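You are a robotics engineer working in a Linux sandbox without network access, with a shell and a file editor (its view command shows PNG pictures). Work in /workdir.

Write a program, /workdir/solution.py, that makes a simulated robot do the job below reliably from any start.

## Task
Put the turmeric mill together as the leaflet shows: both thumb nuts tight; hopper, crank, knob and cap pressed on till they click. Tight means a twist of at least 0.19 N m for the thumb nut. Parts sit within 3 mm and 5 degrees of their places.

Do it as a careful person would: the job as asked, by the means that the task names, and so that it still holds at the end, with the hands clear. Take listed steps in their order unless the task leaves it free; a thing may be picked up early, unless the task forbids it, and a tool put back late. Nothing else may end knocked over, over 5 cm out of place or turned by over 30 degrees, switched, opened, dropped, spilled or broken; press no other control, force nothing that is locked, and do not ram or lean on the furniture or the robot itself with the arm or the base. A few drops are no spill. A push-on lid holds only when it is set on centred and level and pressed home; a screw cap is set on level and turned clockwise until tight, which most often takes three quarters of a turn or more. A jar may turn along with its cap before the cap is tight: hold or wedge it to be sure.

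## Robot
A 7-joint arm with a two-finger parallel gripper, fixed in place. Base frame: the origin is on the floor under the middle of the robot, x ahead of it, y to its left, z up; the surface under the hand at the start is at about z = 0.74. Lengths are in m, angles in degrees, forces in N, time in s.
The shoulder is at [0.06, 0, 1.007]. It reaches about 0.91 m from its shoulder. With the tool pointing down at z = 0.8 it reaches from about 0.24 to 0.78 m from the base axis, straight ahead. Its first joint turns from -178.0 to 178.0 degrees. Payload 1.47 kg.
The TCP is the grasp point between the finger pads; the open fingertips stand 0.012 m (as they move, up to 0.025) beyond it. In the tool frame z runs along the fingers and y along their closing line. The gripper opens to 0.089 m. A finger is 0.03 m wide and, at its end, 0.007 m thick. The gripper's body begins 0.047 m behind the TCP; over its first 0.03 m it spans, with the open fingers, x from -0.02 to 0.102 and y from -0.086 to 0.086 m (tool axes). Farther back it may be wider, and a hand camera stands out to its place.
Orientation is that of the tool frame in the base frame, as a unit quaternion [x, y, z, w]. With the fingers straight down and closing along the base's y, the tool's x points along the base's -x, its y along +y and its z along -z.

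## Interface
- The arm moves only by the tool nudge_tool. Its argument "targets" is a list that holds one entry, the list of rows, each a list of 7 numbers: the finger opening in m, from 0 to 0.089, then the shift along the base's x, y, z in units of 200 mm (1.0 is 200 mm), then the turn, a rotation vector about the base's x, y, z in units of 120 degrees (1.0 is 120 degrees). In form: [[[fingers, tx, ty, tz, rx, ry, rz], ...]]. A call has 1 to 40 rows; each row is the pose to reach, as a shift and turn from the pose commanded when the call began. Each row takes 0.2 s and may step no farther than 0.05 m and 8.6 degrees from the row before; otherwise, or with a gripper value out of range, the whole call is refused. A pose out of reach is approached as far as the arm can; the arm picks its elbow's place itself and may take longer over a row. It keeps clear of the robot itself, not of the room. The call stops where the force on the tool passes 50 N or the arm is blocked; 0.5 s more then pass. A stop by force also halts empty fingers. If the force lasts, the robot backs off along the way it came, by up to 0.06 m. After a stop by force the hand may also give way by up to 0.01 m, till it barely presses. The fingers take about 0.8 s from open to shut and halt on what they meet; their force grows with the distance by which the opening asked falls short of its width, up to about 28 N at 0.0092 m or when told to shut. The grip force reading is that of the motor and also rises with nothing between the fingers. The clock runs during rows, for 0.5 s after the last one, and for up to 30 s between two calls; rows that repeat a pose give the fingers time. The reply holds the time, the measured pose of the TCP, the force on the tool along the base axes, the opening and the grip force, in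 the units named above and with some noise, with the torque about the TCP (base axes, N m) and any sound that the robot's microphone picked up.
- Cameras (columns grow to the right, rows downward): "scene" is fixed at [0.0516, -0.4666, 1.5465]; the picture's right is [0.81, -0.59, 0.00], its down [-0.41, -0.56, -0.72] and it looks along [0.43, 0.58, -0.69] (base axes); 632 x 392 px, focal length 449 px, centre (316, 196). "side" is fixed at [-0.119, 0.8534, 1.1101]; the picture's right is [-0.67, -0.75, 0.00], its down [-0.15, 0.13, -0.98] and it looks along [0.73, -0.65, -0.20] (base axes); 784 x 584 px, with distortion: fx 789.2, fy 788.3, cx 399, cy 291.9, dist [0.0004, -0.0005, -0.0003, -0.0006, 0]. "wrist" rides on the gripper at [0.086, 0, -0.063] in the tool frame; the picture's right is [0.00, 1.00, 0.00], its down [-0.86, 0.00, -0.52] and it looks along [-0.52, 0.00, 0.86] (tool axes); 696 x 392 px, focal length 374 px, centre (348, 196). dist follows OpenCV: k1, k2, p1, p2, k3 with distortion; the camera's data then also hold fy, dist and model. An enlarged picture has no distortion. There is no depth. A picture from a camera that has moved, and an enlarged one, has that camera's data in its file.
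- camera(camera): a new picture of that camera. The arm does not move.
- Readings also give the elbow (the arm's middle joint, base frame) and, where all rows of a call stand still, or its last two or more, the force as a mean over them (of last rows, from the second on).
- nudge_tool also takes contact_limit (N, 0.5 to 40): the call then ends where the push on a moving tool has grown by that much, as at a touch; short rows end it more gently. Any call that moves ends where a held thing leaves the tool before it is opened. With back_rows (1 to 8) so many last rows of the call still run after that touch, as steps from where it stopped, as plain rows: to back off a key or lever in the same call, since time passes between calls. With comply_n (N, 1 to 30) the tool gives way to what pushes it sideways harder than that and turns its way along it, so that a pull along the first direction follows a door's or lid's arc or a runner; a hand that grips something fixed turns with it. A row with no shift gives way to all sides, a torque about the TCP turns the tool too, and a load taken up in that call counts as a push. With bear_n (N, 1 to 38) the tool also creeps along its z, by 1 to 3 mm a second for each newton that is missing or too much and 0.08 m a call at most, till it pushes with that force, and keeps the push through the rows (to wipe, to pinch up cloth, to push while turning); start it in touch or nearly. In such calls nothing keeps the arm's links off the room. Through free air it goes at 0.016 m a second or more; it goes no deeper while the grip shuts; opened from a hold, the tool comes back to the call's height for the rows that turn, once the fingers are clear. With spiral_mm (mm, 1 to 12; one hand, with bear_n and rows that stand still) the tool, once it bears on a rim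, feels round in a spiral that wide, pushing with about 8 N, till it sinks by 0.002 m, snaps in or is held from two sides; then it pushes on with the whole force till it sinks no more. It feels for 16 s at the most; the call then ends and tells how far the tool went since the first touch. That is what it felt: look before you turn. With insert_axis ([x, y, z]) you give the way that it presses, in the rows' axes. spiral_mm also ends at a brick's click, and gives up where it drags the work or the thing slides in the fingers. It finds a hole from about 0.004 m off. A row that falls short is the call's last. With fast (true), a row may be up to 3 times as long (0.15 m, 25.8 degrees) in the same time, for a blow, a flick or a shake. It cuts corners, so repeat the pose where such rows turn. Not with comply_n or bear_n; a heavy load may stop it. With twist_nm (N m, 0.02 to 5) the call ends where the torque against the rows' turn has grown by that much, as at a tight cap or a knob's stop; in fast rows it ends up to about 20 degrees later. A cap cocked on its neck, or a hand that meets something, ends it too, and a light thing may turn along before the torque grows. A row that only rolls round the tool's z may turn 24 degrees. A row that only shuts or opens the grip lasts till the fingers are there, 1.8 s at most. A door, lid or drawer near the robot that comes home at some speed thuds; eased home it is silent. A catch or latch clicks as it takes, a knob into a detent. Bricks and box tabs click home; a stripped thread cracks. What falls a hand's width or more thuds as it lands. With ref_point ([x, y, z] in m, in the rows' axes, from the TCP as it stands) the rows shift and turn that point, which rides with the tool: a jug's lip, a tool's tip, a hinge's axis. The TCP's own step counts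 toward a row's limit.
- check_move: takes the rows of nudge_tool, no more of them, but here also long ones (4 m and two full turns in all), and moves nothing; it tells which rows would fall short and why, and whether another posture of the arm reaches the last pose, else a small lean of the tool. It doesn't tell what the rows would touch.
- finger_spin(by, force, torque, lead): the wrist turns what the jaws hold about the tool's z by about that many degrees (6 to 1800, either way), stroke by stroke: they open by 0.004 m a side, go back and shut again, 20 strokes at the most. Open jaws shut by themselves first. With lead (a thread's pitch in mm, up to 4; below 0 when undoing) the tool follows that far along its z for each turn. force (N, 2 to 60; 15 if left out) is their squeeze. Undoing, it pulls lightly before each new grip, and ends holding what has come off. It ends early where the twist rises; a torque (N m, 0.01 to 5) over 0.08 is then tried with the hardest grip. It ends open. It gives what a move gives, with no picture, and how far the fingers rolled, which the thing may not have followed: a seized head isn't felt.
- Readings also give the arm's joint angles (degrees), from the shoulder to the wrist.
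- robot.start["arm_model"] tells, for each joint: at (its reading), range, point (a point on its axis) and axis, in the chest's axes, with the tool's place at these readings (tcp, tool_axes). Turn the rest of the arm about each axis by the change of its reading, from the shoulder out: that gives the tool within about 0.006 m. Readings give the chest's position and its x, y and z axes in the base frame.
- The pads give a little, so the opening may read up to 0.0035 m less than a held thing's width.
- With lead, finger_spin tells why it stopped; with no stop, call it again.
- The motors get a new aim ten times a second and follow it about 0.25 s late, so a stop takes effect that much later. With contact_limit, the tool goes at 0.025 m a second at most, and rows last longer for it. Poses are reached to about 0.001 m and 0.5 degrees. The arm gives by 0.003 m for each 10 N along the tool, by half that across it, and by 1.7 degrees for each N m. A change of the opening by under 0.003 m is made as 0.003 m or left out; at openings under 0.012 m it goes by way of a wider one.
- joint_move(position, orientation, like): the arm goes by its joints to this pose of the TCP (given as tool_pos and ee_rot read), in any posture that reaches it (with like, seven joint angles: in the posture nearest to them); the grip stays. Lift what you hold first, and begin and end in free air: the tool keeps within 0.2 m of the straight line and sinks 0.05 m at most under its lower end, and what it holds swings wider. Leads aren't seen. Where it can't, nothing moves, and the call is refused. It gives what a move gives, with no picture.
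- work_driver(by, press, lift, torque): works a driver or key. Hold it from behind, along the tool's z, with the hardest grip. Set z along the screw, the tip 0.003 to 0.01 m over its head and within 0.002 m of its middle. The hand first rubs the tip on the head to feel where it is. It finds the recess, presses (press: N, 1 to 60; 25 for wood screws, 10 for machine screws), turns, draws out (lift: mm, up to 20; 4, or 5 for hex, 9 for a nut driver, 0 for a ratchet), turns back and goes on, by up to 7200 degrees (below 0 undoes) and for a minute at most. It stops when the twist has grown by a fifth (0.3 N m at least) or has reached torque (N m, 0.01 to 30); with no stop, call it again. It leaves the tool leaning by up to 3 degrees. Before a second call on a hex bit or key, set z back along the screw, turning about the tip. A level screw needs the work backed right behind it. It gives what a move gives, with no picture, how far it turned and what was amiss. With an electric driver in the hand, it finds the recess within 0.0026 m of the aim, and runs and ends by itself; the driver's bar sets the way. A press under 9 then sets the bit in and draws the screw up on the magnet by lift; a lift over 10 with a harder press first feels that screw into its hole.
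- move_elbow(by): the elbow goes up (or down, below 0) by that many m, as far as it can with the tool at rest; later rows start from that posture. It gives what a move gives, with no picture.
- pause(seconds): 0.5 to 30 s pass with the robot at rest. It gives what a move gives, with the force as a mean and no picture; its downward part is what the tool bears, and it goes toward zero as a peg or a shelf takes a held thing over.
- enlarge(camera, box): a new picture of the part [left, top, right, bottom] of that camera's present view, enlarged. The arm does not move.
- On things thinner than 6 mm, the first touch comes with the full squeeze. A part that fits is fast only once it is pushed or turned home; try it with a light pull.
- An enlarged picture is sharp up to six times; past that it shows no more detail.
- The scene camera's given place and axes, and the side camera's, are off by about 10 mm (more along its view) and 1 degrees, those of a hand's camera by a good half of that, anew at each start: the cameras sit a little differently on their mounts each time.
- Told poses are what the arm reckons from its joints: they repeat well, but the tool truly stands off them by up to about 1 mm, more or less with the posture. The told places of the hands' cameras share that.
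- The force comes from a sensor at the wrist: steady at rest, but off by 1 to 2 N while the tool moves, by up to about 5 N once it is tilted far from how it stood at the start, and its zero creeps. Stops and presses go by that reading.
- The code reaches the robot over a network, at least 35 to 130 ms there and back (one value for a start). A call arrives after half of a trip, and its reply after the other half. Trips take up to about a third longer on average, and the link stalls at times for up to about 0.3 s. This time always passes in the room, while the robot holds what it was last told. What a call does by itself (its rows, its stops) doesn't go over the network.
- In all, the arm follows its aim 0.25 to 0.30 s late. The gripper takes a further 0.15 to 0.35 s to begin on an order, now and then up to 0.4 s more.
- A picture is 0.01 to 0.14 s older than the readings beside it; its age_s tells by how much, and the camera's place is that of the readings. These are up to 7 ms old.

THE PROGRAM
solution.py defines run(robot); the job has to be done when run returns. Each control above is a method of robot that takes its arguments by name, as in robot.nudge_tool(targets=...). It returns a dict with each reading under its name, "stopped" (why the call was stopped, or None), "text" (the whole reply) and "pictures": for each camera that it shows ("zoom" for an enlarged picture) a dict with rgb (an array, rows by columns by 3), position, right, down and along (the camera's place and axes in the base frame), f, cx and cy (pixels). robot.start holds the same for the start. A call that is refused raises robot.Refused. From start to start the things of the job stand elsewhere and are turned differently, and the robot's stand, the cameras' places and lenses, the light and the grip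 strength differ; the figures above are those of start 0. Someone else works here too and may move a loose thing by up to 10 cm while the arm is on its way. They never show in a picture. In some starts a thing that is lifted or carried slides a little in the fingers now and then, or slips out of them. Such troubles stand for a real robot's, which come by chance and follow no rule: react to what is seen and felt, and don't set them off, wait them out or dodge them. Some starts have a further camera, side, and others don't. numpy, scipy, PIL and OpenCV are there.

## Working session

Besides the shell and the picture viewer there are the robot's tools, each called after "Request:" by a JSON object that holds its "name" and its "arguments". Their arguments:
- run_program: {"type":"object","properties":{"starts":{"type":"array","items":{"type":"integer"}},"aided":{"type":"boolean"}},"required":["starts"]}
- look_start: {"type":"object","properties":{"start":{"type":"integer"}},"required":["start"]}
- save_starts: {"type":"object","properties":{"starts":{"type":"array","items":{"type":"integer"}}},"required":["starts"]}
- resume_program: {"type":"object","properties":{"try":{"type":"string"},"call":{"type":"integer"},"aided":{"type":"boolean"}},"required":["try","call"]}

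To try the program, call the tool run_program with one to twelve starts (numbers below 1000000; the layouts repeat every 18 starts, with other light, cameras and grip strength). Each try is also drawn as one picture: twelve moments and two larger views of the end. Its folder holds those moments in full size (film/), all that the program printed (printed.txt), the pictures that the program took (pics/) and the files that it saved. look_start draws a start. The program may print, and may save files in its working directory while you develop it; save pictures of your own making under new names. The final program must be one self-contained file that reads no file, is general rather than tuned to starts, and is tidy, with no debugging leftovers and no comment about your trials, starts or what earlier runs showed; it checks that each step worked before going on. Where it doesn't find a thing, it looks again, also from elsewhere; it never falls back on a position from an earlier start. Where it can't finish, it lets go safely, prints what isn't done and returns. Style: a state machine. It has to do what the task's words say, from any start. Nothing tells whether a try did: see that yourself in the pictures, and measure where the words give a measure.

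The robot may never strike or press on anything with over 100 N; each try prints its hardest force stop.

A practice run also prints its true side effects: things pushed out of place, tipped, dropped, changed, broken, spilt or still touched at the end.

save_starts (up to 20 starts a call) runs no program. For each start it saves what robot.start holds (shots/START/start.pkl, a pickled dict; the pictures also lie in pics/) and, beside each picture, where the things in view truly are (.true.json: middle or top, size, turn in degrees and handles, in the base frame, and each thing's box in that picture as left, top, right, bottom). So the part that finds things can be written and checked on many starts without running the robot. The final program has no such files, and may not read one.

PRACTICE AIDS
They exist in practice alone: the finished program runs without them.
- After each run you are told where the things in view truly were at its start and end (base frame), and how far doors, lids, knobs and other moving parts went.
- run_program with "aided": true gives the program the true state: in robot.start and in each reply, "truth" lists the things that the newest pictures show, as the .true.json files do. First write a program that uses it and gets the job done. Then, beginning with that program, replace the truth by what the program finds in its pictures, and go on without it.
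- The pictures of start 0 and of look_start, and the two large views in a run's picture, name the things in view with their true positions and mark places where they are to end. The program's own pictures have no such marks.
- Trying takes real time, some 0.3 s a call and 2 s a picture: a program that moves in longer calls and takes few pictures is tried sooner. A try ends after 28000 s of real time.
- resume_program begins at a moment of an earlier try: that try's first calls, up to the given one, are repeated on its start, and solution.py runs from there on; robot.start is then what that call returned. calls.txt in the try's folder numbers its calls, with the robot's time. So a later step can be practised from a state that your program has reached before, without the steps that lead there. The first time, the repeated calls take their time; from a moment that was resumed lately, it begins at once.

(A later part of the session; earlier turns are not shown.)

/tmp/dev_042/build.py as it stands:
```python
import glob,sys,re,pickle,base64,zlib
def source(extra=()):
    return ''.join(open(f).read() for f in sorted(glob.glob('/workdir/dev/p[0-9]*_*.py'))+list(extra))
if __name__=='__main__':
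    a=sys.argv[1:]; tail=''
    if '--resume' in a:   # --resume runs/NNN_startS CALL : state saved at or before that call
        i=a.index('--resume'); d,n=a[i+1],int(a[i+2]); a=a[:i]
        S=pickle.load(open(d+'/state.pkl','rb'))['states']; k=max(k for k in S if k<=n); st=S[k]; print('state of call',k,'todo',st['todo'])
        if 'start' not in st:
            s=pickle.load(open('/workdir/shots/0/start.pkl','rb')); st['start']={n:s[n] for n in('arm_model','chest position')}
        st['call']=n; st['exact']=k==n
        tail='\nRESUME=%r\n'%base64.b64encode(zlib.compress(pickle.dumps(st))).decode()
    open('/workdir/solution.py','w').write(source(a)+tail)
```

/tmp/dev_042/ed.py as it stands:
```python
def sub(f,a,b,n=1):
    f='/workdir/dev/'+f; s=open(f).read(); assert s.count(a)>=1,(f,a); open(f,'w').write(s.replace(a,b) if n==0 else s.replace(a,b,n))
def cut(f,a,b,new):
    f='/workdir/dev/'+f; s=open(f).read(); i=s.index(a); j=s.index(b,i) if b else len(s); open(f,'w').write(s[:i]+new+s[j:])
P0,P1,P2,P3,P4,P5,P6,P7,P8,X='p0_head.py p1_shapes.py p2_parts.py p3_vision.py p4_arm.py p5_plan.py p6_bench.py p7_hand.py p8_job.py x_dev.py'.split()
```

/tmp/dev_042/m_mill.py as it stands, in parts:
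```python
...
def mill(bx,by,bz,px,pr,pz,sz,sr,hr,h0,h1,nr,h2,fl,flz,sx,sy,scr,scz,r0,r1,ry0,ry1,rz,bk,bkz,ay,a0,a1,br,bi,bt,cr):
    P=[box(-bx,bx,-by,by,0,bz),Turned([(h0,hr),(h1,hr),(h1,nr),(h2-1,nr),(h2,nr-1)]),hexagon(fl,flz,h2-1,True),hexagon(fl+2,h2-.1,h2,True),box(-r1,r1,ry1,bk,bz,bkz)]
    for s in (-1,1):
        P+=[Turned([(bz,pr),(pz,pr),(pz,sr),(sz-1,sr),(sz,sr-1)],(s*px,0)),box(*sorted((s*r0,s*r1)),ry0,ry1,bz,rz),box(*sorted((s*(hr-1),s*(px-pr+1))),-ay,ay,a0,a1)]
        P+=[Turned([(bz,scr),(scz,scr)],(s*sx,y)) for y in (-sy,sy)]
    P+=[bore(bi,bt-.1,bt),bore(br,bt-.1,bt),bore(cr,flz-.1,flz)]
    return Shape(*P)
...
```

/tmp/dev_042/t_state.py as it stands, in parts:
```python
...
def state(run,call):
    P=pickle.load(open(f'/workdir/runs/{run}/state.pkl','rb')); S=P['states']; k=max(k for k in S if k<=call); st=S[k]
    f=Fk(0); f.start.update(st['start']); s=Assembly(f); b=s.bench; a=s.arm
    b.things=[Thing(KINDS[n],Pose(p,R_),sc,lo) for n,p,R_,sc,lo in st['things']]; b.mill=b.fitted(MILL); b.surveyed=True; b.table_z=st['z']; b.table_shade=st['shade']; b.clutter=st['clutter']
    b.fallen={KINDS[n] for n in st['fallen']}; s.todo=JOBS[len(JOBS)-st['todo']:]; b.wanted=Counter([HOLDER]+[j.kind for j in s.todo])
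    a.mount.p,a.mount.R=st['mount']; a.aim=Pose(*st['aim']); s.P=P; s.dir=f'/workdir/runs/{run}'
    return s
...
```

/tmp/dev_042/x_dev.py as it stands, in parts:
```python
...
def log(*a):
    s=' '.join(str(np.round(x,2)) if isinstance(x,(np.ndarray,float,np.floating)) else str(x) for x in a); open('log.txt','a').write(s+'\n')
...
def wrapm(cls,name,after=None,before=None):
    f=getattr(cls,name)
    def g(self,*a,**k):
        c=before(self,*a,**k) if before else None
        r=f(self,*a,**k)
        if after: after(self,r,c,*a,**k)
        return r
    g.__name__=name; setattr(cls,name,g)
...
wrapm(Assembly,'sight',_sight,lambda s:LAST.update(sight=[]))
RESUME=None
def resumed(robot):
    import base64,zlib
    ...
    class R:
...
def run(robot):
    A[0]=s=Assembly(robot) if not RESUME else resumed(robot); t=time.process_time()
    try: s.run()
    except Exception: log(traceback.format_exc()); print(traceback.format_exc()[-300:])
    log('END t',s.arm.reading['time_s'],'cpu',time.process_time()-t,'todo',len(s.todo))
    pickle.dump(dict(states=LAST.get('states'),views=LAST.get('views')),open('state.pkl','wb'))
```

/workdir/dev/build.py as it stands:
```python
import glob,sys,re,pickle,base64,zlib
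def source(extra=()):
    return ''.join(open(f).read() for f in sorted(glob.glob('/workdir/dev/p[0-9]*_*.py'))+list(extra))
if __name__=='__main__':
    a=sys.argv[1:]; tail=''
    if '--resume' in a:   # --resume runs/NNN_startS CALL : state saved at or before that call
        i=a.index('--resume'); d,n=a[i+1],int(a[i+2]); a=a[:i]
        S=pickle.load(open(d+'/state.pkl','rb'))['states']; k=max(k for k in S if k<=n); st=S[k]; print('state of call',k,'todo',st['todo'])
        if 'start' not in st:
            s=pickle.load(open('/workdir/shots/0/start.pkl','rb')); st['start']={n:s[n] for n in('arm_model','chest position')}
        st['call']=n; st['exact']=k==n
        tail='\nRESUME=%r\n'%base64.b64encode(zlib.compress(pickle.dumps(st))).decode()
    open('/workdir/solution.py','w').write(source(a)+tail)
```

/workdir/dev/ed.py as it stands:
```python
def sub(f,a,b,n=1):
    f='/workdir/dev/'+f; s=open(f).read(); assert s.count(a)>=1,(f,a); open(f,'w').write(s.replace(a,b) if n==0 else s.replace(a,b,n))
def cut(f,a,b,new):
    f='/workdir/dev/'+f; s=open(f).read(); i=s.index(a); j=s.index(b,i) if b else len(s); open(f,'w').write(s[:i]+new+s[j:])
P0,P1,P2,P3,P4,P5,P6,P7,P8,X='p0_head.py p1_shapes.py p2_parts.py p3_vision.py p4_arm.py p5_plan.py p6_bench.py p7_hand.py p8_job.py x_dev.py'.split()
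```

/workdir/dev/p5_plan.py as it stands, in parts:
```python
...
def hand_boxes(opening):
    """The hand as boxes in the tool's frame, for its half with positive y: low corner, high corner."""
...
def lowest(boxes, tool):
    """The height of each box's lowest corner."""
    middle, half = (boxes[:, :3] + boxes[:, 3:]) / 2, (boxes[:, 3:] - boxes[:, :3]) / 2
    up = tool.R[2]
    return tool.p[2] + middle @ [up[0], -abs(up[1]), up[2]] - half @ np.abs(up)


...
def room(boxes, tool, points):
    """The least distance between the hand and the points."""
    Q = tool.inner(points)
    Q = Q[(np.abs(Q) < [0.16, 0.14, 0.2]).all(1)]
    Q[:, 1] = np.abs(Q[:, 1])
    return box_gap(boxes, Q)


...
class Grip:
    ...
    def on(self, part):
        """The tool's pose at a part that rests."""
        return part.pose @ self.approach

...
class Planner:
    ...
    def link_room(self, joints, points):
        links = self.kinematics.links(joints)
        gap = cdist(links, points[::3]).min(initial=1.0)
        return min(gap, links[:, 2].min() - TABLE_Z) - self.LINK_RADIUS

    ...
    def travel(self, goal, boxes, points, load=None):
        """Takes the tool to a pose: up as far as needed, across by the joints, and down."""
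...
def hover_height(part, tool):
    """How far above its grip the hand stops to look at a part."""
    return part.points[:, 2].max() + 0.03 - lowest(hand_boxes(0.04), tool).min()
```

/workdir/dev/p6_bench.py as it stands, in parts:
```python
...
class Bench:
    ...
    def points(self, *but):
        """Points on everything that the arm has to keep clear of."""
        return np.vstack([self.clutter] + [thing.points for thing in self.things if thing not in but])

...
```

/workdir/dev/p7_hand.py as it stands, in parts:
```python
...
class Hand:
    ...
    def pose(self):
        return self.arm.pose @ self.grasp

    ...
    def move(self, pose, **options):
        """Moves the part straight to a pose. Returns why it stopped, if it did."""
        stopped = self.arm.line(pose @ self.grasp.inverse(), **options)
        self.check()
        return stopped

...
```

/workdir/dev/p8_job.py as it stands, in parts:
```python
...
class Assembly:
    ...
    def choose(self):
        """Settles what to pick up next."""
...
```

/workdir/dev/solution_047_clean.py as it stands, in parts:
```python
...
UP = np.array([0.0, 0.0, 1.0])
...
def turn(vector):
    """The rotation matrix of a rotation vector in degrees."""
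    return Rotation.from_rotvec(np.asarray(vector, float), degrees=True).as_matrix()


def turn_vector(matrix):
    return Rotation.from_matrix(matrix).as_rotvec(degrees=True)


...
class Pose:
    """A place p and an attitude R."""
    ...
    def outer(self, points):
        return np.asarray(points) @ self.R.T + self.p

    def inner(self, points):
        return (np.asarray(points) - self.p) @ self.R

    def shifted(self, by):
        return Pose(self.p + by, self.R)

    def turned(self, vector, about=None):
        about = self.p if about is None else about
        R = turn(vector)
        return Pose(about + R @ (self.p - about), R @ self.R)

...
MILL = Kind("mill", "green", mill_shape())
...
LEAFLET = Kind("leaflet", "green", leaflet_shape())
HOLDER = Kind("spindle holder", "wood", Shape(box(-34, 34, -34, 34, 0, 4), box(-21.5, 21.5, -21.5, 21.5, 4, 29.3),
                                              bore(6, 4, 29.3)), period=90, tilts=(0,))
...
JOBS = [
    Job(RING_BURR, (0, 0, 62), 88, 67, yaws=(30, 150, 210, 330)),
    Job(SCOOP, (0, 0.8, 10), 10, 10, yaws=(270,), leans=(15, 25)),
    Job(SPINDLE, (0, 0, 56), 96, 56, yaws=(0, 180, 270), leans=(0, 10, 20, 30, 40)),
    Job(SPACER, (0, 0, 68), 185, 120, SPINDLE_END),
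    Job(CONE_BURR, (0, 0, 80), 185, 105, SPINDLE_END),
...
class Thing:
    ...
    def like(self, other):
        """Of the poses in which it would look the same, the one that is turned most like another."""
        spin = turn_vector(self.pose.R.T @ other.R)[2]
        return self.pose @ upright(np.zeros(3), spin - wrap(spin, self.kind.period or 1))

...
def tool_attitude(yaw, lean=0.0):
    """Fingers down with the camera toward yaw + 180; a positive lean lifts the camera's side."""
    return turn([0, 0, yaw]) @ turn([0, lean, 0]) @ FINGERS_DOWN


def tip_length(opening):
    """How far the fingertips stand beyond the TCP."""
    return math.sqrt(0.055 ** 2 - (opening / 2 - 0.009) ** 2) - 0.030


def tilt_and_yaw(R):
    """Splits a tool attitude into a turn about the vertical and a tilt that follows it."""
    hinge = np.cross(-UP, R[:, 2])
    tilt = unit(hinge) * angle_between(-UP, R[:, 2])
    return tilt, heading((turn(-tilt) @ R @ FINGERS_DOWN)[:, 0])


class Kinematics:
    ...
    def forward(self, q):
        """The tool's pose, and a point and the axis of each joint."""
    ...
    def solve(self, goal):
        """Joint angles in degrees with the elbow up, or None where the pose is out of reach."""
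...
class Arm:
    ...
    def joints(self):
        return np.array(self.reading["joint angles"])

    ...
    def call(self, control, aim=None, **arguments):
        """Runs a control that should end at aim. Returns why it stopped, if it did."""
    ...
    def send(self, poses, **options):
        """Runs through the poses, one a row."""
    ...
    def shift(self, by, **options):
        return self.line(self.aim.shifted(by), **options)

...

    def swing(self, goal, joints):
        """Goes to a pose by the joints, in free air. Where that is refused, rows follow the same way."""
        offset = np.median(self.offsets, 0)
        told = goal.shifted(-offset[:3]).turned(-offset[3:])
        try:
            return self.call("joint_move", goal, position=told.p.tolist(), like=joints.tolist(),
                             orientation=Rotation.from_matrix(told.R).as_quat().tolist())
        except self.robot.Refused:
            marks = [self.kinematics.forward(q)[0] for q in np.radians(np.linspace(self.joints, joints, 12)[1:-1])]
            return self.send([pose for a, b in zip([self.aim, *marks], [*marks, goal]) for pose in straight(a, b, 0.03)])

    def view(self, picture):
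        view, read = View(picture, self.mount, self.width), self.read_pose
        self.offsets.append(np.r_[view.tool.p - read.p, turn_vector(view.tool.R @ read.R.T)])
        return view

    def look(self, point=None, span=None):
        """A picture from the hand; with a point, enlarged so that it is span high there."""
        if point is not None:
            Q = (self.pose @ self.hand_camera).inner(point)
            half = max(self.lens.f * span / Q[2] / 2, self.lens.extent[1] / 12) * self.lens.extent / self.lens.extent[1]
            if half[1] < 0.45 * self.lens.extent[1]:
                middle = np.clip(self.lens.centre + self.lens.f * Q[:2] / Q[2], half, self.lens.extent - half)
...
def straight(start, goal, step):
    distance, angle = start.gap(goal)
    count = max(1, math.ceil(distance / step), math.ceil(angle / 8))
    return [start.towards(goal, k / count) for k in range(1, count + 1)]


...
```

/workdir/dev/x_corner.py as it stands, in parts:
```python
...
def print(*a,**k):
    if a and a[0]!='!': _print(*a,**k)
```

```bash
cd /workdir && sed -n '/== pick cap/,/== pick knob/p' runs/064_start82/log.txt | cut -c1-200 | tail -20; ls runs/064_start82 | grep -v jpg; cat > dev/t_hit.py <<'E'
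exec(open('/workdir/dev/t_state.py').read())
KINDS={k.name:k for k in [MILL,LEAFLET,HOLDER]+[j.kind for j in JOBS]}
s=state('064_start82',538); b=s.bench; pl=s.planner; a=s.arm
print(sorted(k for k in s.P['states'] if k>500))
for t in b.things: print(t.kind.name,t.pose.p.round(3),round(t.tilt),t.loose)
print('aim',a.aim.p,tilt_and_yaw(a.aim.R),pl.kinematics.solve(a.aim))
for v in s.P['views']:
    if 520<v[0]<552: print(v[0],v[1].round(3),v[5])
print(s.P['states'][max(k for k in s.P['states'] if k<=538)]['opening'])
E
python3 dev/t_hit.py
```

```text
== pick cap #502 t 1166.0 [0.727, 0.016, 0.74] tilt 0 lean 0 cost 0.89 seat
  found [-0.09  0.38  0.12] [0. 0. 0.] 0.92 s080
   #509 nudge_ 5 t 1176.1 [-40.3 109.4   3.4] F [ 0.5  0.  -0.3] w 34.0  
  lower_in cap #511 t 1179.2
  route 4 32 z 69 cpu 0.15
  inhand [ 0.09  0.01 -0.  ] [-0.  0.  0.] 0.89  [ -0.5  -0.5 207.3] s081
  sight [  0.81  -0.01 184.9 ] [0.58, 0.89] s082
   #517 nudge_ 6 t 1189.9 [  1.   -0.  177.1] F [ 0.6  0.4 -0.9] w 17.7  
  measure cap 1 [0.34 0.11 0.  ] [-0.1  0.   0. ] 0.84 s083
  press cap #523 t 1196.4
   #527 nudge_ 3 t 1203.0 [  0.6   0.3 192.1] F [ 0.3  0.1 -0.1] w 0.0 stopped in row 8: the force on the tool changed by as much a 
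   #528 nudge_ t 1204.7 [  0.1  -0.8 192. ] F [0.6 0.2 6.5] w 0.0  
   #529 nudge_ t 1206.0 [  0.1  -0.7 192. ] F [ 0.3 -0.1 10.1] w 0.0  
   #530 nudge_ t 1207.3 [  0.3  -0.7 191.8] F [ 0.5  0.2 13.7] w 0.0  
   #531 nudge_ t 1208.5 [ -0.1  -0.9 191.8] F [ 0.8  0.  16.4] w 0.0  
   #532 nudge_ t 1209.8 [ -0.1  -1.1 191.7] F [ 1.4  0.4 20.4] w 0.0  
   #533 nudge_ t 1211.1 [ -0.   -1.1 190.6] F [ 1.9  0.6 22.9] w 0.0  {'heard': 'snap'}
  measure cap 1 [1.03 0.09 0.  ] [-0.  0.  0.] 0.94 s084
== pick knob #538 t 1215.9 [0.58, -0.154, 0.753] tilt 90 lean -35 cost 7.27 [ 0.55 -0.19  0.74]
calls.txt
film
film.png
log.txt
pics
printed.txt
solution.py
state.pkl
[502, 538, 541, 550, 566, 574, 608]
mill [ 0.617 -0.025  0.74 ] 0 False
leaflet [0.802 0.216 0.742] 30 False
ring burr [ 0.617 -0.025  0.802] 0 False
scoop [ 0.618 -0.025  0.75 ] 0 False
spindle [ 0.617 -0.025  0.796] 0 False
spacer [ 0.617 -0.025  0.808] 0 False
cone burr [ 0.617 -0.025  0.82 ] 0 False
auger [ 0.617 -0.025  0.847] 0 False
hopper [ 0.617 -0.025  0.82 ] 0 False
bridge [ 0.617 -0.025  0.874] 0 False
bush [ 0.617 -0.025  0.875] 0 False
thumb nut [0.617 0.025 0.884] 0 False
thumb nut [ 0.617 -0.075  0.884] 0 False
fineness ring [ 0.617 -0.025  0.893] 0 False
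crank [ 0.617 -0.025  0.904] 0 False
knob [ 0.58  -0.154  0.753] 90 True
spindle holder [0.589 0.108 0.74 ] 0 True
cap [ 0.617 -0.025  0.917] 0 False
aim [ 0.61432062 -0.05768864  1.03968713] (array([14.99998939,  0.01783973, -0.        ]), 90.06814275365569) [-12.15282234  18.11437758   0.          82.38935063  14.7627719
  82.98180462  75.51035269]
523 [ 0.614 -0.157  1.079] 0.0264
538 [ 0.614 -0.157  1.08 ] 0.0
546 [ 0.597 -0.136  0.968] 0.0887
550 [ 0.544 -0.115  0.968] 0.0887
0.0
```

View /workdir/runs/064_start82/film.png

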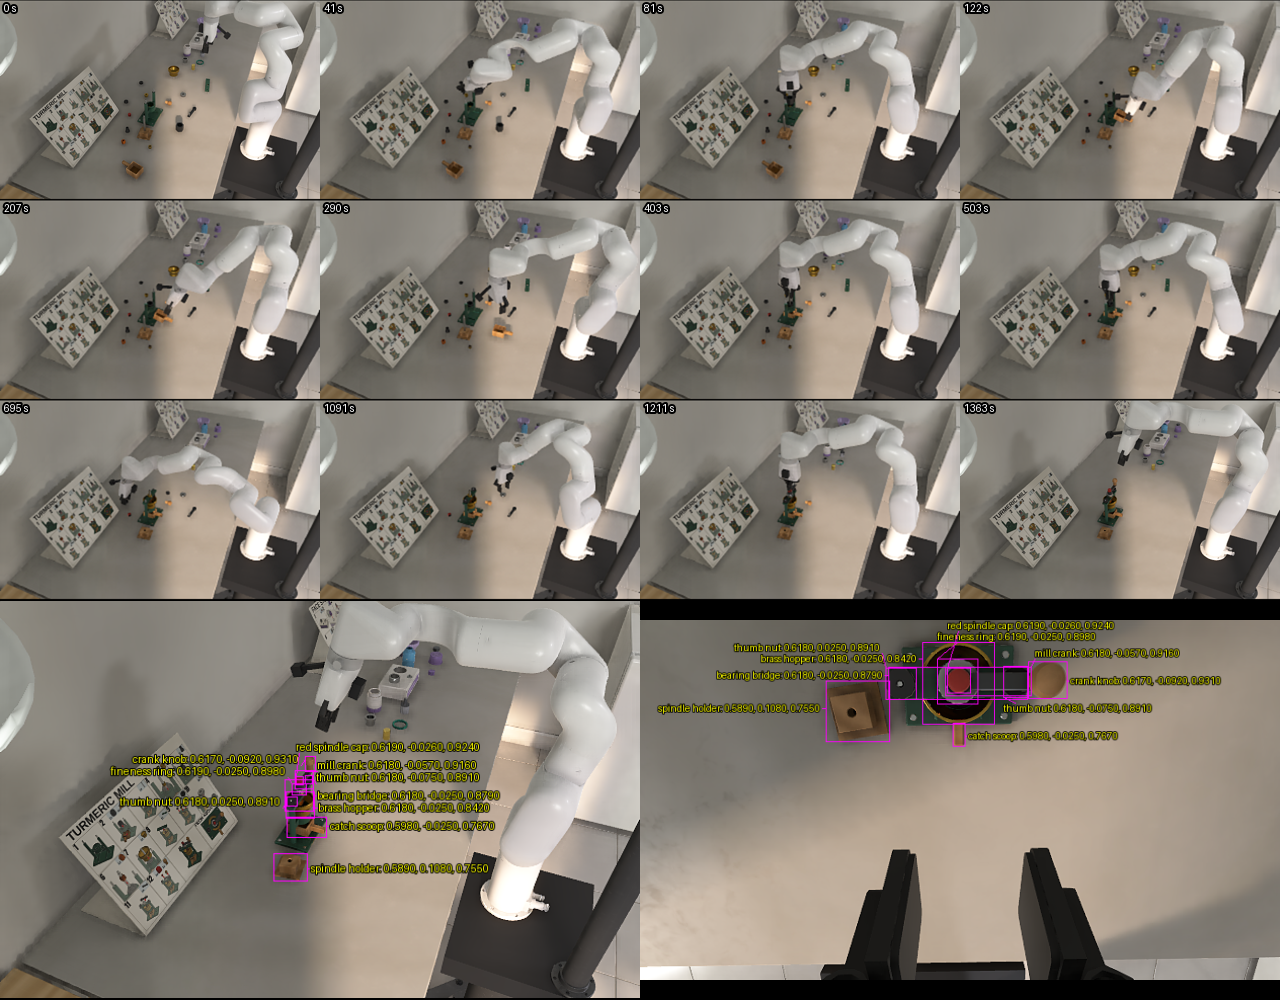

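```bash
cd /workdir && cat >> dev/t_hit.py <<'E'
import types
a.reading=dict(a.reading); a.reading['joint angles']=list(pl.kinematics.solve(a.aim)); a.opening=0.0
b.follow_crank=lambda p:True
st=s.choose(); print(st.__name__, s.move.grip.lean, s.move.grip.opening)
part,grip=s.move.part,s.move.grip; planned=grip.on(part); goal=planned.shifted(hover_height(part,planned)*UP)
print('goal',goal.p,tilt_and_yaw(goal.R),pl.kinematics.solve(goal))
a.send=lambda poses,**k:print('send',[p.p.round(3).tolist() for p in poses])
def swing(g,j):
    print('swing',g.p,j.round(1),'from',a.joints.round(1)); M=b.mill.pose
    for q in np.linspace(a.joints,j,21):
        T=pl.kinematics.forward(np.radians(q))[0]; bx=hand_boxes(grip.opening)
        print(M.inner(T.outer([0,0,tip_length(grip.opening)])).round(3),'cam',M.inner(T.outer([.086,0,-.063])).round(3),round(1000*room(bx,T,b.points())),round(1000*(lowest(bx,T).min()-.74)),round(1000*pl.link_room(q,b.points())))
a.swing=swing
pl.travel(goal,hand_boxes(grip.opening),b.points())
E
python3 dev/t_hit.py | tail -28
```

```text
550 [ 0.544 -0.115  0.968] 0.0887
0.0
approach -35 0.042
goal [ 0.55021236 -0.15212802  0.82454544] (array([ -2.44630023, -34.91440412,   0.        ]), -4.007915745451222) [ -32.77801031   17.77478429    0.          136.02093953  -72.04054426
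  -16.86446888 -132.92493095]
swing [ 0.55021236 -0.15212802  0.82454544] [ -32.8   17.8    0.   136.   -72.   -16.9 -132.9] from [-12.2  18.1   0.   82.4  14.8  83.   75.5]
[ 0.026 -0.003  0.276] cam [ 0.132 -0.003  0.338] 50 273 213
[0.059 0.001 0.258] cam [0.158 0.013 0.329] 50 255 199
[0.091 0.004 0.242] cam [0.18  0.029 0.322] 50 240 187
[0.121 0.006 0.229] cam [0.197 0.043 0.317] 50 227 177
[0.149 0.007 0.216] cam [0.208 0.056 0.312] 50 215 169
[0.175 0.008 0.206] cam [0.214 0.066 0.306] 50 202 161
[0.197 0.008 0.196] cam [0.214 0.073 0.298] 50 190 154
[0.216 0.008 0.188] cam [0.21  0.077 0.288] 50 179 148
[0.232 0.008 0.18 ] cam [0.202 0.077 0.276] 50 169 141
[0.244 0.008 0.172] cam [0.191 0.072 0.261] 50 159 135
[0.252 0.008 0.164] cam [0.178 0.062 0.244] 50 151 128
[0.256 0.008 0.155] cam [0.165 0.048 0.225] 50 141 121
[0.257 0.007 0.146] cam [0.152 0.029 0.206] 50 130 114
[0.253 0.006 0.136] cam [0.141 0.006 0.186] 45 119 107
[0.245 0.003 0.126] cam [ 0.132 -0.02   0.167] 38 109 101
[ 0.234 -0.001  0.115] cam [ 0.126 -0.047  0.149] 45 98 96
[ 0.218 -0.007  0.104] cam [ 0.122 -0.076  0.132] 50 89 93
[ 0.2   -0.015  0.093] cam [ 0.12  -0.104  0.118] 50 79 93
[ 0.179 -0.025  0.082] cam [ 0.119 -0.13   0.105] 47 71 96
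[ 0.154 -0.038  0.073] cam [ 0.119 -0.153  0.095] 39 63 103
[ 0.128 -0.054  0.065] cam [ 0.119 -0.174  0.086] 35 57 113
send [[0.55, -0.152, 0.825], [0.55, -0.152, 0.825]]
```

```bash
cd /workdir && cat > dev/t_hit2.py <<'E'
exec(open('/workdir/dev/t_state.py').read())
KINDS={k.name:k for k in [MILL,LEAFLET,HOLDER]+[j.kind for j in JOBS]}
s=state('064_start82',541); b=s.bench; pl=s.planner; a=s.arm; M=b.mill.pose
T=a.aim.shifted(-.03*UP); bx=hand_boxes(.042)
print(T.p,tilt_and_yaw(T.R),pl.kinematics.solve(T))
print('tip',M.inner(T.outer([0,0,.02])).round(3),'cam',M.inner(T.outer([.086,0,-.063])).round(3),'wrist',M.inner(T.outer([0,0,-.2])).round(3))
for t in b.things: print(t.kind.name,round(1000*room(bx,T,t.points)),end='; ')
print('clutter',room(bx,T,b.clutter))
c=b.clutter; n=c[(c[:,1]>-.4)]; print(np.histogram2d(n[:,0],n[:,1],bins=[np.arange(.25,1.01,.125),np.arange(-.4,.76,.115)])[0].astype(int))
print(s.P['states'][541]['start']['arm_model']['range'])
E
python3 dev/t_hit2.py; ls runs/064_start82/pics | tail -30 | head -20; grep -c joint_move runs/064_start82/calls.txt; ls runs/064_start82/; python3 - <<'E'
import json,glob
f=sorted(glob.glob('/workdir/runs/064_start82/pics/*.json'))[-20]; print(f,open(f).read()[:900])
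E
```

```text
[ 0.64873011 -0.2048898   0.8441794 ] (array([-22.1346572 , -21.19660557,   0.        ]), -102.10888003264995) [-18.58011071  25.59144088   0.         113.12863517 -46.0349244
  19.20084509 -55.46366648]
tip [0.187 0.038 0.087] cam [0.077 0.032 0.133] wrist [ 0.106 -0.039  0.276]
mill 3; leaflet 50; ring burr 50; scoop 50; spindle 35; spacer 50; cone burr 50; auger 47; hopper 23; bridge -1; bush 33; thumb nut 50; thumb nut -5; fineness ring 23; crank -9; knob 50; spindle holder 50; cap 31; clutter 0.05
[[  0   0   6   0   0  12   0   0  17   0]
 [  0   0   2   0   0   0   0   0  86 216]
 [  0   0   0   0   0   0   0   0 179 324]
 [  0   0   0   0   0   0   0   0 234 396]
 [  0   0   0   0   0   0   0   0 330 588]
 [  0   0   0   0   0   0   0   0  90  42]]
[[-175.0, 175.0], [-116.0, 118.0], [-175.0, 175.0], [-3.0, 181.0], [-175.0, 175.0], [-95.0, 178.0], [-175.0, 175.0]]
605_zoom.json
605_zoom.png
614_zoom.json
614_zoom.png
622_zoom.json
622_zoom.png
626_zoom.json
626_zoom.png
629_zoom.json
629_zoom.png
633_wrist.json
633_wrist.png
634_zoom.json
634_zoom.png
640_zoom.json
640_zoom.png
641_wrist.json
641_wrist.png
642_zoom.json
642_zoom.png
87
calls.txt
film
film.png
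log.txt
pics
printed.txt
s001_stock.jpg
s002_ring_burr_hover.jpg
s003_ring_burr_hand.jpg
s004_ring_burr_sight.jpg
s005_ring_burr_seat.jpg
s006_scoop_hover.jpg
s007_scoop_hand.jpg
s008_scoop_sight.jpg
s009_scoop_seat.jpg
s010_scoop_seat.jpg
s011_scoop_seat.jpg
s012_stock.jpg
s013_scoop_study.jpg
s014_scoop_study.jpg
s015_scoop_hand.jpg
s016_scoop_study.jpg
s017_stock.jpg
s018_scoop_hover.jpg
s019_scoop_study.jpg
s020_scoop_hover.jpg
s021_scoop_hand.jpg
s022_scoop_study.jpg
s023_scoop_hover.jpg
s024_scoop_hand.jpg
s025_scoop_sight.jpg
s026_scoop_seat.jpg
s027_spindle_hover.jpg
s028_spindle_hand.jpg
s029_spindle_sight.jpg
s030_spindle_seat.jpg
s031_spacer_hover.jpg
s032_spacer_hand.jpg
s033_spacer_sight.jpg
s034_spacer_seat.jpg
s035_cone_burr_hover.jpg
s036_stock.jpg
s037_cone_burr_study.jpg
s038_cone_burr_hover.jpg
s039_cone_burr_hand.jpg
s040_cone_burr_sight.jpg
s041_cone_burr_seat.jpg
s042_auger_hover.jpg
s043_auger_hand.jpg
s044_auger_sight.jpg
s045_auger_seat.jpg
s046_hopper_hover.jpg
s047_hopper_hand.jpg
s048_hopper_sight.jpg
s049_hopper_seat.jpg
s050_hopper_seat.jpg
s051_bridge_hover.jpg
s052_bridge_hand.jpg
s053_bridge_sight.jpg
s054_bridge_seat.jpg
s055_bush_hover.jpg
s056_bush_hand.jpg
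s057_bush_sight.jpg
s058_bush_seat.jpg
s059_thumb_nut_hover.jpg
s060_thumb_nut_hand.jpg
s061_thumb_nut_hover.jpg
s062_thumb_nut_hand.jpg
s063_thumb_nut_hover.jpg
s064_thumb_nut_hand.jpg
s065_thumb_nut_sight.jpg
s066_thumb_nut_seat.jpg
s067_thumb_nut_hover.jpg
s068_thumb_nut_hand.jpg
s069_thumb_nut_sight.jpg
s070_thumb_nut_seat.jpg
s071_fineness_ring_hover.jpg
s072_fineness_ring_hand.jpg
s073_fineness_ring_sight.jpg
s074_fineness_ring_seat.jpg
s075_crank_hover.jpg
s076_crank_hand.jpg
s077_crank_sight.jpg
s078_crank_seat.jpg
s079_crank_seat.jpg
s080_cap_hover.jpg
s081_cap_hand.jpg
s082_cap_sight.jpg
s083_cap_seat.jpg
s084_cap_seat.jpg
s085_knob_study.jpg
s086_knob_hover.jpg
s087_knob_hand.jpg
s088_knob_study.jpg
s089_follow.jpg
s090_knob_hover.jpg
s091_knob_hand.jpg
s092_knob_sight.jpg
s093_knob_seat.jpg
s094_knob_seat.jpg
s095_follow.jpg
s096_follow.jpg
s097_scoop_seat.jpg
solution.py
state.pkl
/workdir/runs/064_start82/pics/572_zoom.json {"position": [0.614, -0.1568, 1.0792], "right": [-1.0, 0.0024, -0.0002], "down": [0.0015, 0.697, 0.7171], "along": [0.0018, 0.7171, -0.697], "f": 1510.4, "cx": 348.0, "cy": 351.6, "age_s": 0.054}
```

```bash
cd /workdir && cat > dev/x_swing.py <<'E'

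def run(robot):
    A[0]=s=resumed(robot); a=s.arm; K=a.kinematics
    print('start',a.joints, K.solve(a.pose).round(1))
    start=a.pose; goal=Pose(np.array([0.55021236,-0.15212802,0.82454544]),turn([-2.4463,-34.9144,0])@tool_attitude(-4.0079))
    print(str(robot.check_move(targets=[[[.04,*((goal.p-start.p)/.2),*(turn_vector(goal.R@start.R.T)/120)]]])['text'])[:400])
    for dz in (.22,):
        a.shift(dz*UP); g=goal.shifted(dz*UP); q0=a.joints; like=K.solve(g); t=a.reading['time_s']
        a.swing(g,like); print('from',q0,'like',like.round(1),'got',a.joints,a.reading['time_s']-t); print(a.reading['text'][:500])
        g=goal.shifted(.1*UP); like=K.solve(g); a.swing(g,like); print('like',like.round(1),'got',a.joints)
        g=goal; like=K.solve(g); a.swing(g,like); print('like',like.round(1),'got',a.joints)
E
python3 dev/build.py dev/x_dev.py dev/x_swing.py --resume runs/064_start82 539
```

```text
state of call 538 todo 1
```

Request:
{"name": "resume_program", "arguments": {"try": "runs/064_start82", "call": 539}}

```text
start 82: the program ran to its end; ended at 1232 s after 6 calls; force stops 0; side effects: none; picture: runs/065_start82/film.png
truly, at the start (base frame, m): catch scoop middle [0.554, 0.329, 0.757], turned 78.0 degrees; six-sided ring burr middle [0.436, 0.009, 0.757], turned 116.0 degrees; mill spindle middle [0.589, 0.109, 0.808], turned -82.0 degrees; brass spacer middle [0.529, 0.179, 0.746], turned 2.0 degrees; cone burr middle [0.683, 0.124, 0.753], turned 117.0 degrees; feed auger middle [0.664, 0.202, 0.75], turned 67.0 degrees; bearing bridge middle [0.4, -0.411, 0.745], turned 103.0 degrees; flanged bush middle [0.71, -0.168, 0.749], turned -165.0 degrees; fineness ring middle [0.511, -0.263, 0.745], turned -166.0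 degrees; brass hopper middle [0.64, -0.446, 0.762], turned -155.0 degrees; thumb nut middle [0.794, -0.27, 0.747], turned -30.0 degrees; thumb nut middle [0.796, -0.073, 0.747], turned -128.0 degrees; mill crank middle [0.415, -0.138, 0.752], turned 81.0 degrees; crank knob middle [0.561, -0.153, 0.753], turned -5.0 degrees; red spindle cap middle [0.728, 0.015, 0.747], turned 5.0 degrees; lemon scent wick middle [0.538, -0.55, 0.758], turned -90.0 degrees
truly, at the end (base frame, m): catch scoop middle [0.598, -0.025, 0.767], turned -90.0 degrees; six-sided ring burr middle [0.618, -0.025, 0.819], turned 30.0 degrees; mill spindle middle [0.618, -0.025, 0.861], turned 172.0 degrees; brass spacer middle [0.618, -0.025, 0.814], turned -57.0 degrees; cone burr middle [0.618, -0.025, 0.833], turned 25.0 degrees; feed auger middle [0.618, -0.025, 0.857], turned -36.0 degrees; bearing bridge middle [0.618, -0.025, 0.879], turned 90.0 degrees; fineness ring middle [0.618, -0.025, 0.898], turned 137.0 degrees; brass hopper middle [0.618, -0.025, 0.842], turned 162.0 degrees; thumb nut middle [0.618, -0.075, 0.891], turned -126.0 degrees; thumb nut middle [0.618, 0.025, 0.891], turned -68.0 degrees; mill crank middle [0.618, -0.057, 0.916], turned -90.0 degrees; crank knob middle [0.561, -0.153, 0.753], turned -5.0 degrees; red spindle cap middle [0.618, -0.026, 0.924], turned -115.0 degrees; spindle holder middle [0.589, 0.108, 0.755], turned -82.0 degrees; lemon scent wick middle [0.538, -0.55, 0.758], turned -90.0 degrees
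start [-11.2  18.4  -1.2  81.9  15.1  83.3  75.4] [-12.2  18.2   0.   82.2  14.8  83.1  75.6]
every row is in reach
from [-14.1  41.3   2.6  18.9  15.2 121.8  85.7] like [-19.  -14.8   0.  133.3  18.1  28.5 151.6] got [-19.2 -14.7   0.2 133.2  17.9  28.5 151.9] 3.099999999999909
time_s: 1225.1
tool_pos: [0.5508, -0.1524, 1.045]
ee_rot: [0.034, 0.953, -0.012, 0.3]
wrist_force: [-0.7, 0.0, -0.1]
moment: [-0.01, -0.11, 0.0]
grip_width: 0.0417
finger_force: 0.2
joint angles: [-19.2, -14.7, 0.2, 133.2, 17.9, 28.5, 151.9]
elbow: [0.0381, 0.0079, 1.304]
chest position: [-0.0001, 0.0002, 1.0071]
chest axes: [[1.0, 0.0, 0.0], [0.0, 1.0, 0.0], [0.0, 0.0, 1.0]]
like [-14.7  -2.9   0.  141.3  40.7   9.4 130.8] got [-11.3  -2.9  -3.4 141.1  41.3   9.5 129.9]
like [ -32.8   17.8    0.   136.   -72.   -16.9 -132.9] got [ -32.5   18.1   -0.4  134.4  -77.1  -16.5 -127.7]
```

```bash
cd /workdir && cat > dev/x_swing.py <<'E'

def run(robot):
    A[0]=s=resumed(robot); a=s.arm; K=a.kinematics
    q0=a.joints; start=a.pose; goal=Pose(np.array([0.55021236,-0.15212802,0.82454544]),turn([-2.4463,-34.9144,0])@tool_attitude(-4.0079))
    ax=K.points[0]; d=np.array([65,0,0,0,0,0,0.])
    start,goal=start.turned(65*UP,ax),goal.turned(65*UP,ax)
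    for dz in (0,.01,-.01):
        a.shift(.08*UP); a.swing(start,q0+d); g=goal.shifted(dz*UP); like=K.solve(g); q=a.joints; t=a.reading['time_s']
        a.swing(g,like); print('from',q,'like',like.round(1),'got',a.joints,round(a.reading['time_s']-t,1),a.reading['stopped'])
E
python3 dev/build.py dev/x_dev.py dev/x_swing.py --resume runs/064_start82 539
```

```text
state of call 538 todo 1
```

Request:
{"name": "resume_program", "arguments": {"try": "runs/064_start82", "call": 539}}

```text
start 82: the program ran to its end; ended at 1250 s after 10 calls; force stops 0; side effects: none; picture: runs/066_start82/film.png
truly, at the start (base frame, m): catch scoop middle [0.554, 0.329, 0.757], turned 78.0 degrees; six-sided ring burr middle [0.436, 0.009, 0.757], turned 116.0 degrees; mill spindle middle [0.589, 0.109, 0.808], turned -82.0 degrees; brass spacer middle [0.529, 0.179, 0.746], turned 2.0 degrees; cone burr middle [0.683, 0.124, 0.753], turned 117.0 degrees; feed auger middle [0.664, 0.202, 0.75], turned 67.0 degrees; bearing bridge middle [0.4, -0.411, 0.745], turned 103.0 degrees; flanged bush middle [0.71, -0.168, 0.749], turned -165.0 degrees; fineness ring middle [0.511, -0.263, 0.745], turned -166.0 degrees; brass hopper middle [0.64, -0.446, 0.762], turned -155.0 degrees; thumb nut middle [0.794, -0.27, 0.747], turned -30.0 degrees; thumb nut middle [0.796, -0.073, 0.747], turned -128.0 degrees; mill crank middle [0.415, -0.138, 0.752], turned 81.0 degrees; crank knob middle [0.561, -0.153, 0.753], turned -5.0 degrees; red spindle cap middle [0.728, 0.015, 0.747], turned 5.0 degrees; lemon scent wick middle [0.538, -0.55, 0.758], turned -90.0 degrees
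truly, at the end (base frame, m): catch scoop middle [0.598, -0.025, 0.767], turned -90.0 degrees; feed auger middle [0.618, -0.025, 0.857], turned -36.0 degrees; bearing bridge middle [0.618, -0.025, 0.879], turned 90.0 degrees; flanged bush middle [0.618, -0.025, 0.884], turned 121.0 degrees; fineness ring middle [0.618, -0.025, 0.898], turned 137.0 degrees; brass hopper middle [0.618, -0.025, 0.842], turned 162.0 degrees; thumb nut middle [0.618, -0.075, 0.891], turned -126.0 degrees; thumb nut middle [0.618, 0.025, 0.891], turned -68.0 degrees; mill crank middle [0.618, -0.057, 0.916], turned -90.0 degrees; crank knob middle [0.561, -0.153, 0.753], turned -5.0 degrees; red spindle cap middle [0.618, -0.026, 0.924], turned -115.0 degrees; yellow roll-on cap middle [0.438, 0.695, 0.754], turned -90.0 degrees; pink sprayer cap middle [0.528, 0.675, 0.752], turned -90.0 degrees; spindle holder middle [0.589, 0.108, 0.755], turned -82.0 degrees; kit spatula middle [0.653, 0.66, 0.805], turned -90.0 degrees; kit brush middle [0.653, 0.695, 0.812], turned -90.0 degrees
from [52.9 18.3 -0.2 82.2 14.9 83.1 75.6] like [  32.2   17.8    0.   136.   -72.   -16.9 -132.9] got [  33.1   18.2   -1.1  134.7  -75.9  -16.9 -128.9] 4.9 None
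from [53.9 18.4 -1.4 82.  15.2 83.3 75.2] like [  31.7   17.2    0.   132.1  -87.8  -16.3 -117. ] got [  30.9   17.4    0.8  131.   -91.3  -16.2 -113.6] 4.7 None
from [52.4 18.7  0.4 81.5 14.8 83.6 75.6] like [  33.2   18.8    0.   138.5  -60.3  -17.9 -144.3] got [  33.4   19.    -0.3  137.5  -63.7  -17.4 -140.8] 5.2 None
```

```bash
cd /workdir && python3 - <<'E'
exec(open('/workdir/dev/ed.py').read())
cut(P4,"    def swing(self, goal, joints):","    def view(self, picture):",'''    def swing(self, goal, joints):
        """Goes to a pose by the joints, in free air. A way that bends is gone in stages, which keeps the arm to it."""
        path = np.linspace(self.joints, joints, 13)[1:]
        marks = [self.kinematics.forward(q)[0] for q in np.radians(path[:-1])] + [goal]
        bend = max(math.dist(mark.p, self.aim.p + k / 12 * (goal.p - self.aim.p)) for k, mark in enumerate(marks, 1))
        step = 12 // min(1 + int(bend / 0.05), 4)
        for last in range(step, 13, step):
            if self.stage(marks[last - step:last], path[last - 1]):
                break
        return self.reading["stopped"]

    def stage(self, marks, joints):
        """One move by the joints, to the last of the marks. Where that is refused, rows lead through them all."""
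        offset = np.median(self.offsets, 0)
        told = marks[-1].shifted(-offset[:3]).turned(-offset[3:])
        try:
            return self.call("joint_move", marks[-1], position=told.p.tolist(), like=joints.tolist(),
                             orientation=Rotation.from_matrix(told.R).as_quat().tolist())
        except self.robot.Refused:
            return self.send([pose for a, b in zip([self.aim, *marks], marks) for pose in straight(a, b, 0.03)])

''')
sub(X,"RESUME=None\n","""def _stage(s,r,c,marks,j):
    d=np.abs(s.joints-j); LAST.setdefault('stages',[]).append((len(marks),d.max(),s.reading['time_s']-c[1],np.abs(j-c[0]).max()))
    if d.max()>8: log('  STAGE #%d'%NCALL[0],len(marks),'from',c[0],'like',j.round(1),'got',s.joints)
wrapm(Arm,'stage',_stage,lambda s,*a:(s.joints,s.reading['time_s']))
RESUME=None
""")
sub(X,"views=LAST.get('views'))","views=LAST.get('views'),stages=LAST.get('stages'))")
E
python3 dev/build.py dev/x_dev.py --resume runs/064_start82 538
```

```text
state of call 538 todo 1
```

Request:
{"name": "resume_program", "arguments": {"try": "runs/064_start82", "call": 538}}

```text
start 82: the program ran to its end; ended at 1718 s after 308 calls; force stops 1, the hardest at 69 N; side effects: none; picture: runs/067_start82/film.png
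truly, at the start (base frame, m): catch scoop middle [0.554, 0.329, 0.757], turned 78.0 degrees; six-sided ring burr middle [0.436, 0.009, 0.757], turned 116.0 degrees; mill spindle middle [0.589, 0.109, 0.808], turned -82.0 degrees; brass spacer middle [0.529, 0.179, 0.746], turned 2.0 degrees; cone burr middle [0.683, 0.124, 0.753], turned 117.0 degrees; feed auger middle [0.664, 0.202, 0.75], turned 67.0 degrees; bearing bridge middle [0.4, -0.411, 0.745], turned 103.0 degrees; flanged bush middle [0.71, -0.168, 0.749], turned -165.0 degrees; fineness ring middle [0.511, -0.263, 0.745], turned -166.0 degrees; brass hopper middle [0.64, -0.446, 0.762], turned -155.0 degrees; thumb nut middle [0.794, -0.27, 0.747], turned -30.0 degrees; thumb nut middle [0.796, -0.073, 0.747], turned -128.0 degrees; mill crank middle [0.415, -0.138, 0.752], turned 81.0 degrees; crank knob middle [0.561, -0.153, 0.753], turned -5.0 degrees; red spindle cap middle [0.728, 0.015, 0.747], turned 5.0 degrees; lemon scent wick middle [0.538, -0.55, 0.758], turned -90.0 degrees
truly, at the end (base frame, m): catch scoop middle [0.598, -0.025, 0.767], turned -90.0 degrees; six-sided ring burr middle [0.618, -0.025, 0.819], turned 30.0 degrees; mill spindle middle [0.618, -0.025, 0.861], turned 171.0 degrees; brass spacer middle [0.618, -0.025, 0.814], turned -57.0 degrees; cone burr middle [0.618, -0.025, 0.833], turned 25.0 degrees; feed auger middle [0.618, -0.025, 0.857], turned -36.0 degrees; bearing bridge middle [0.618, -0.025, 0.879], turned 90.0 degrees; fineness ring middle [0.618, -0.025, 0.898], turned 137.0 degrees; brass hopper middle [0.618, -0.025, 0.842], turned 162.0 degrees; thumb nut middle [0.618, -0.075, 0.891], turned -126.0 degrees; thumb nut middle [0.618, 0.025,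 0.891], turned -68.0 degrees; mill crank middle [0.618, -0.057, 0.916], turned -91.0 degrees; crank knob middle [0.617, -0.092, 0.931], turned 147.0 degrees; red spindle cap middle [0.619, -0.026, 0.924], turned -116.0 degrees; spindle holder middle [0.589, 0.108, 0.755], turned -82.0 degrees
! 1247 knob row 1 steps farther than a row can; nothing moved
! 1310 knob row 1 steps farther than a row can; nothing moved
! 1377 knob row 1 steps farther than a row can; nothing moved
! 1428 knob the knob slipped out of the fingers
! 1530 knob the arm was stopped on its way (stopped in row 17: the held thing left
! 1582 knob the arm was stopped on its way (the force on the tool passed its limit
The mill is put together.
```

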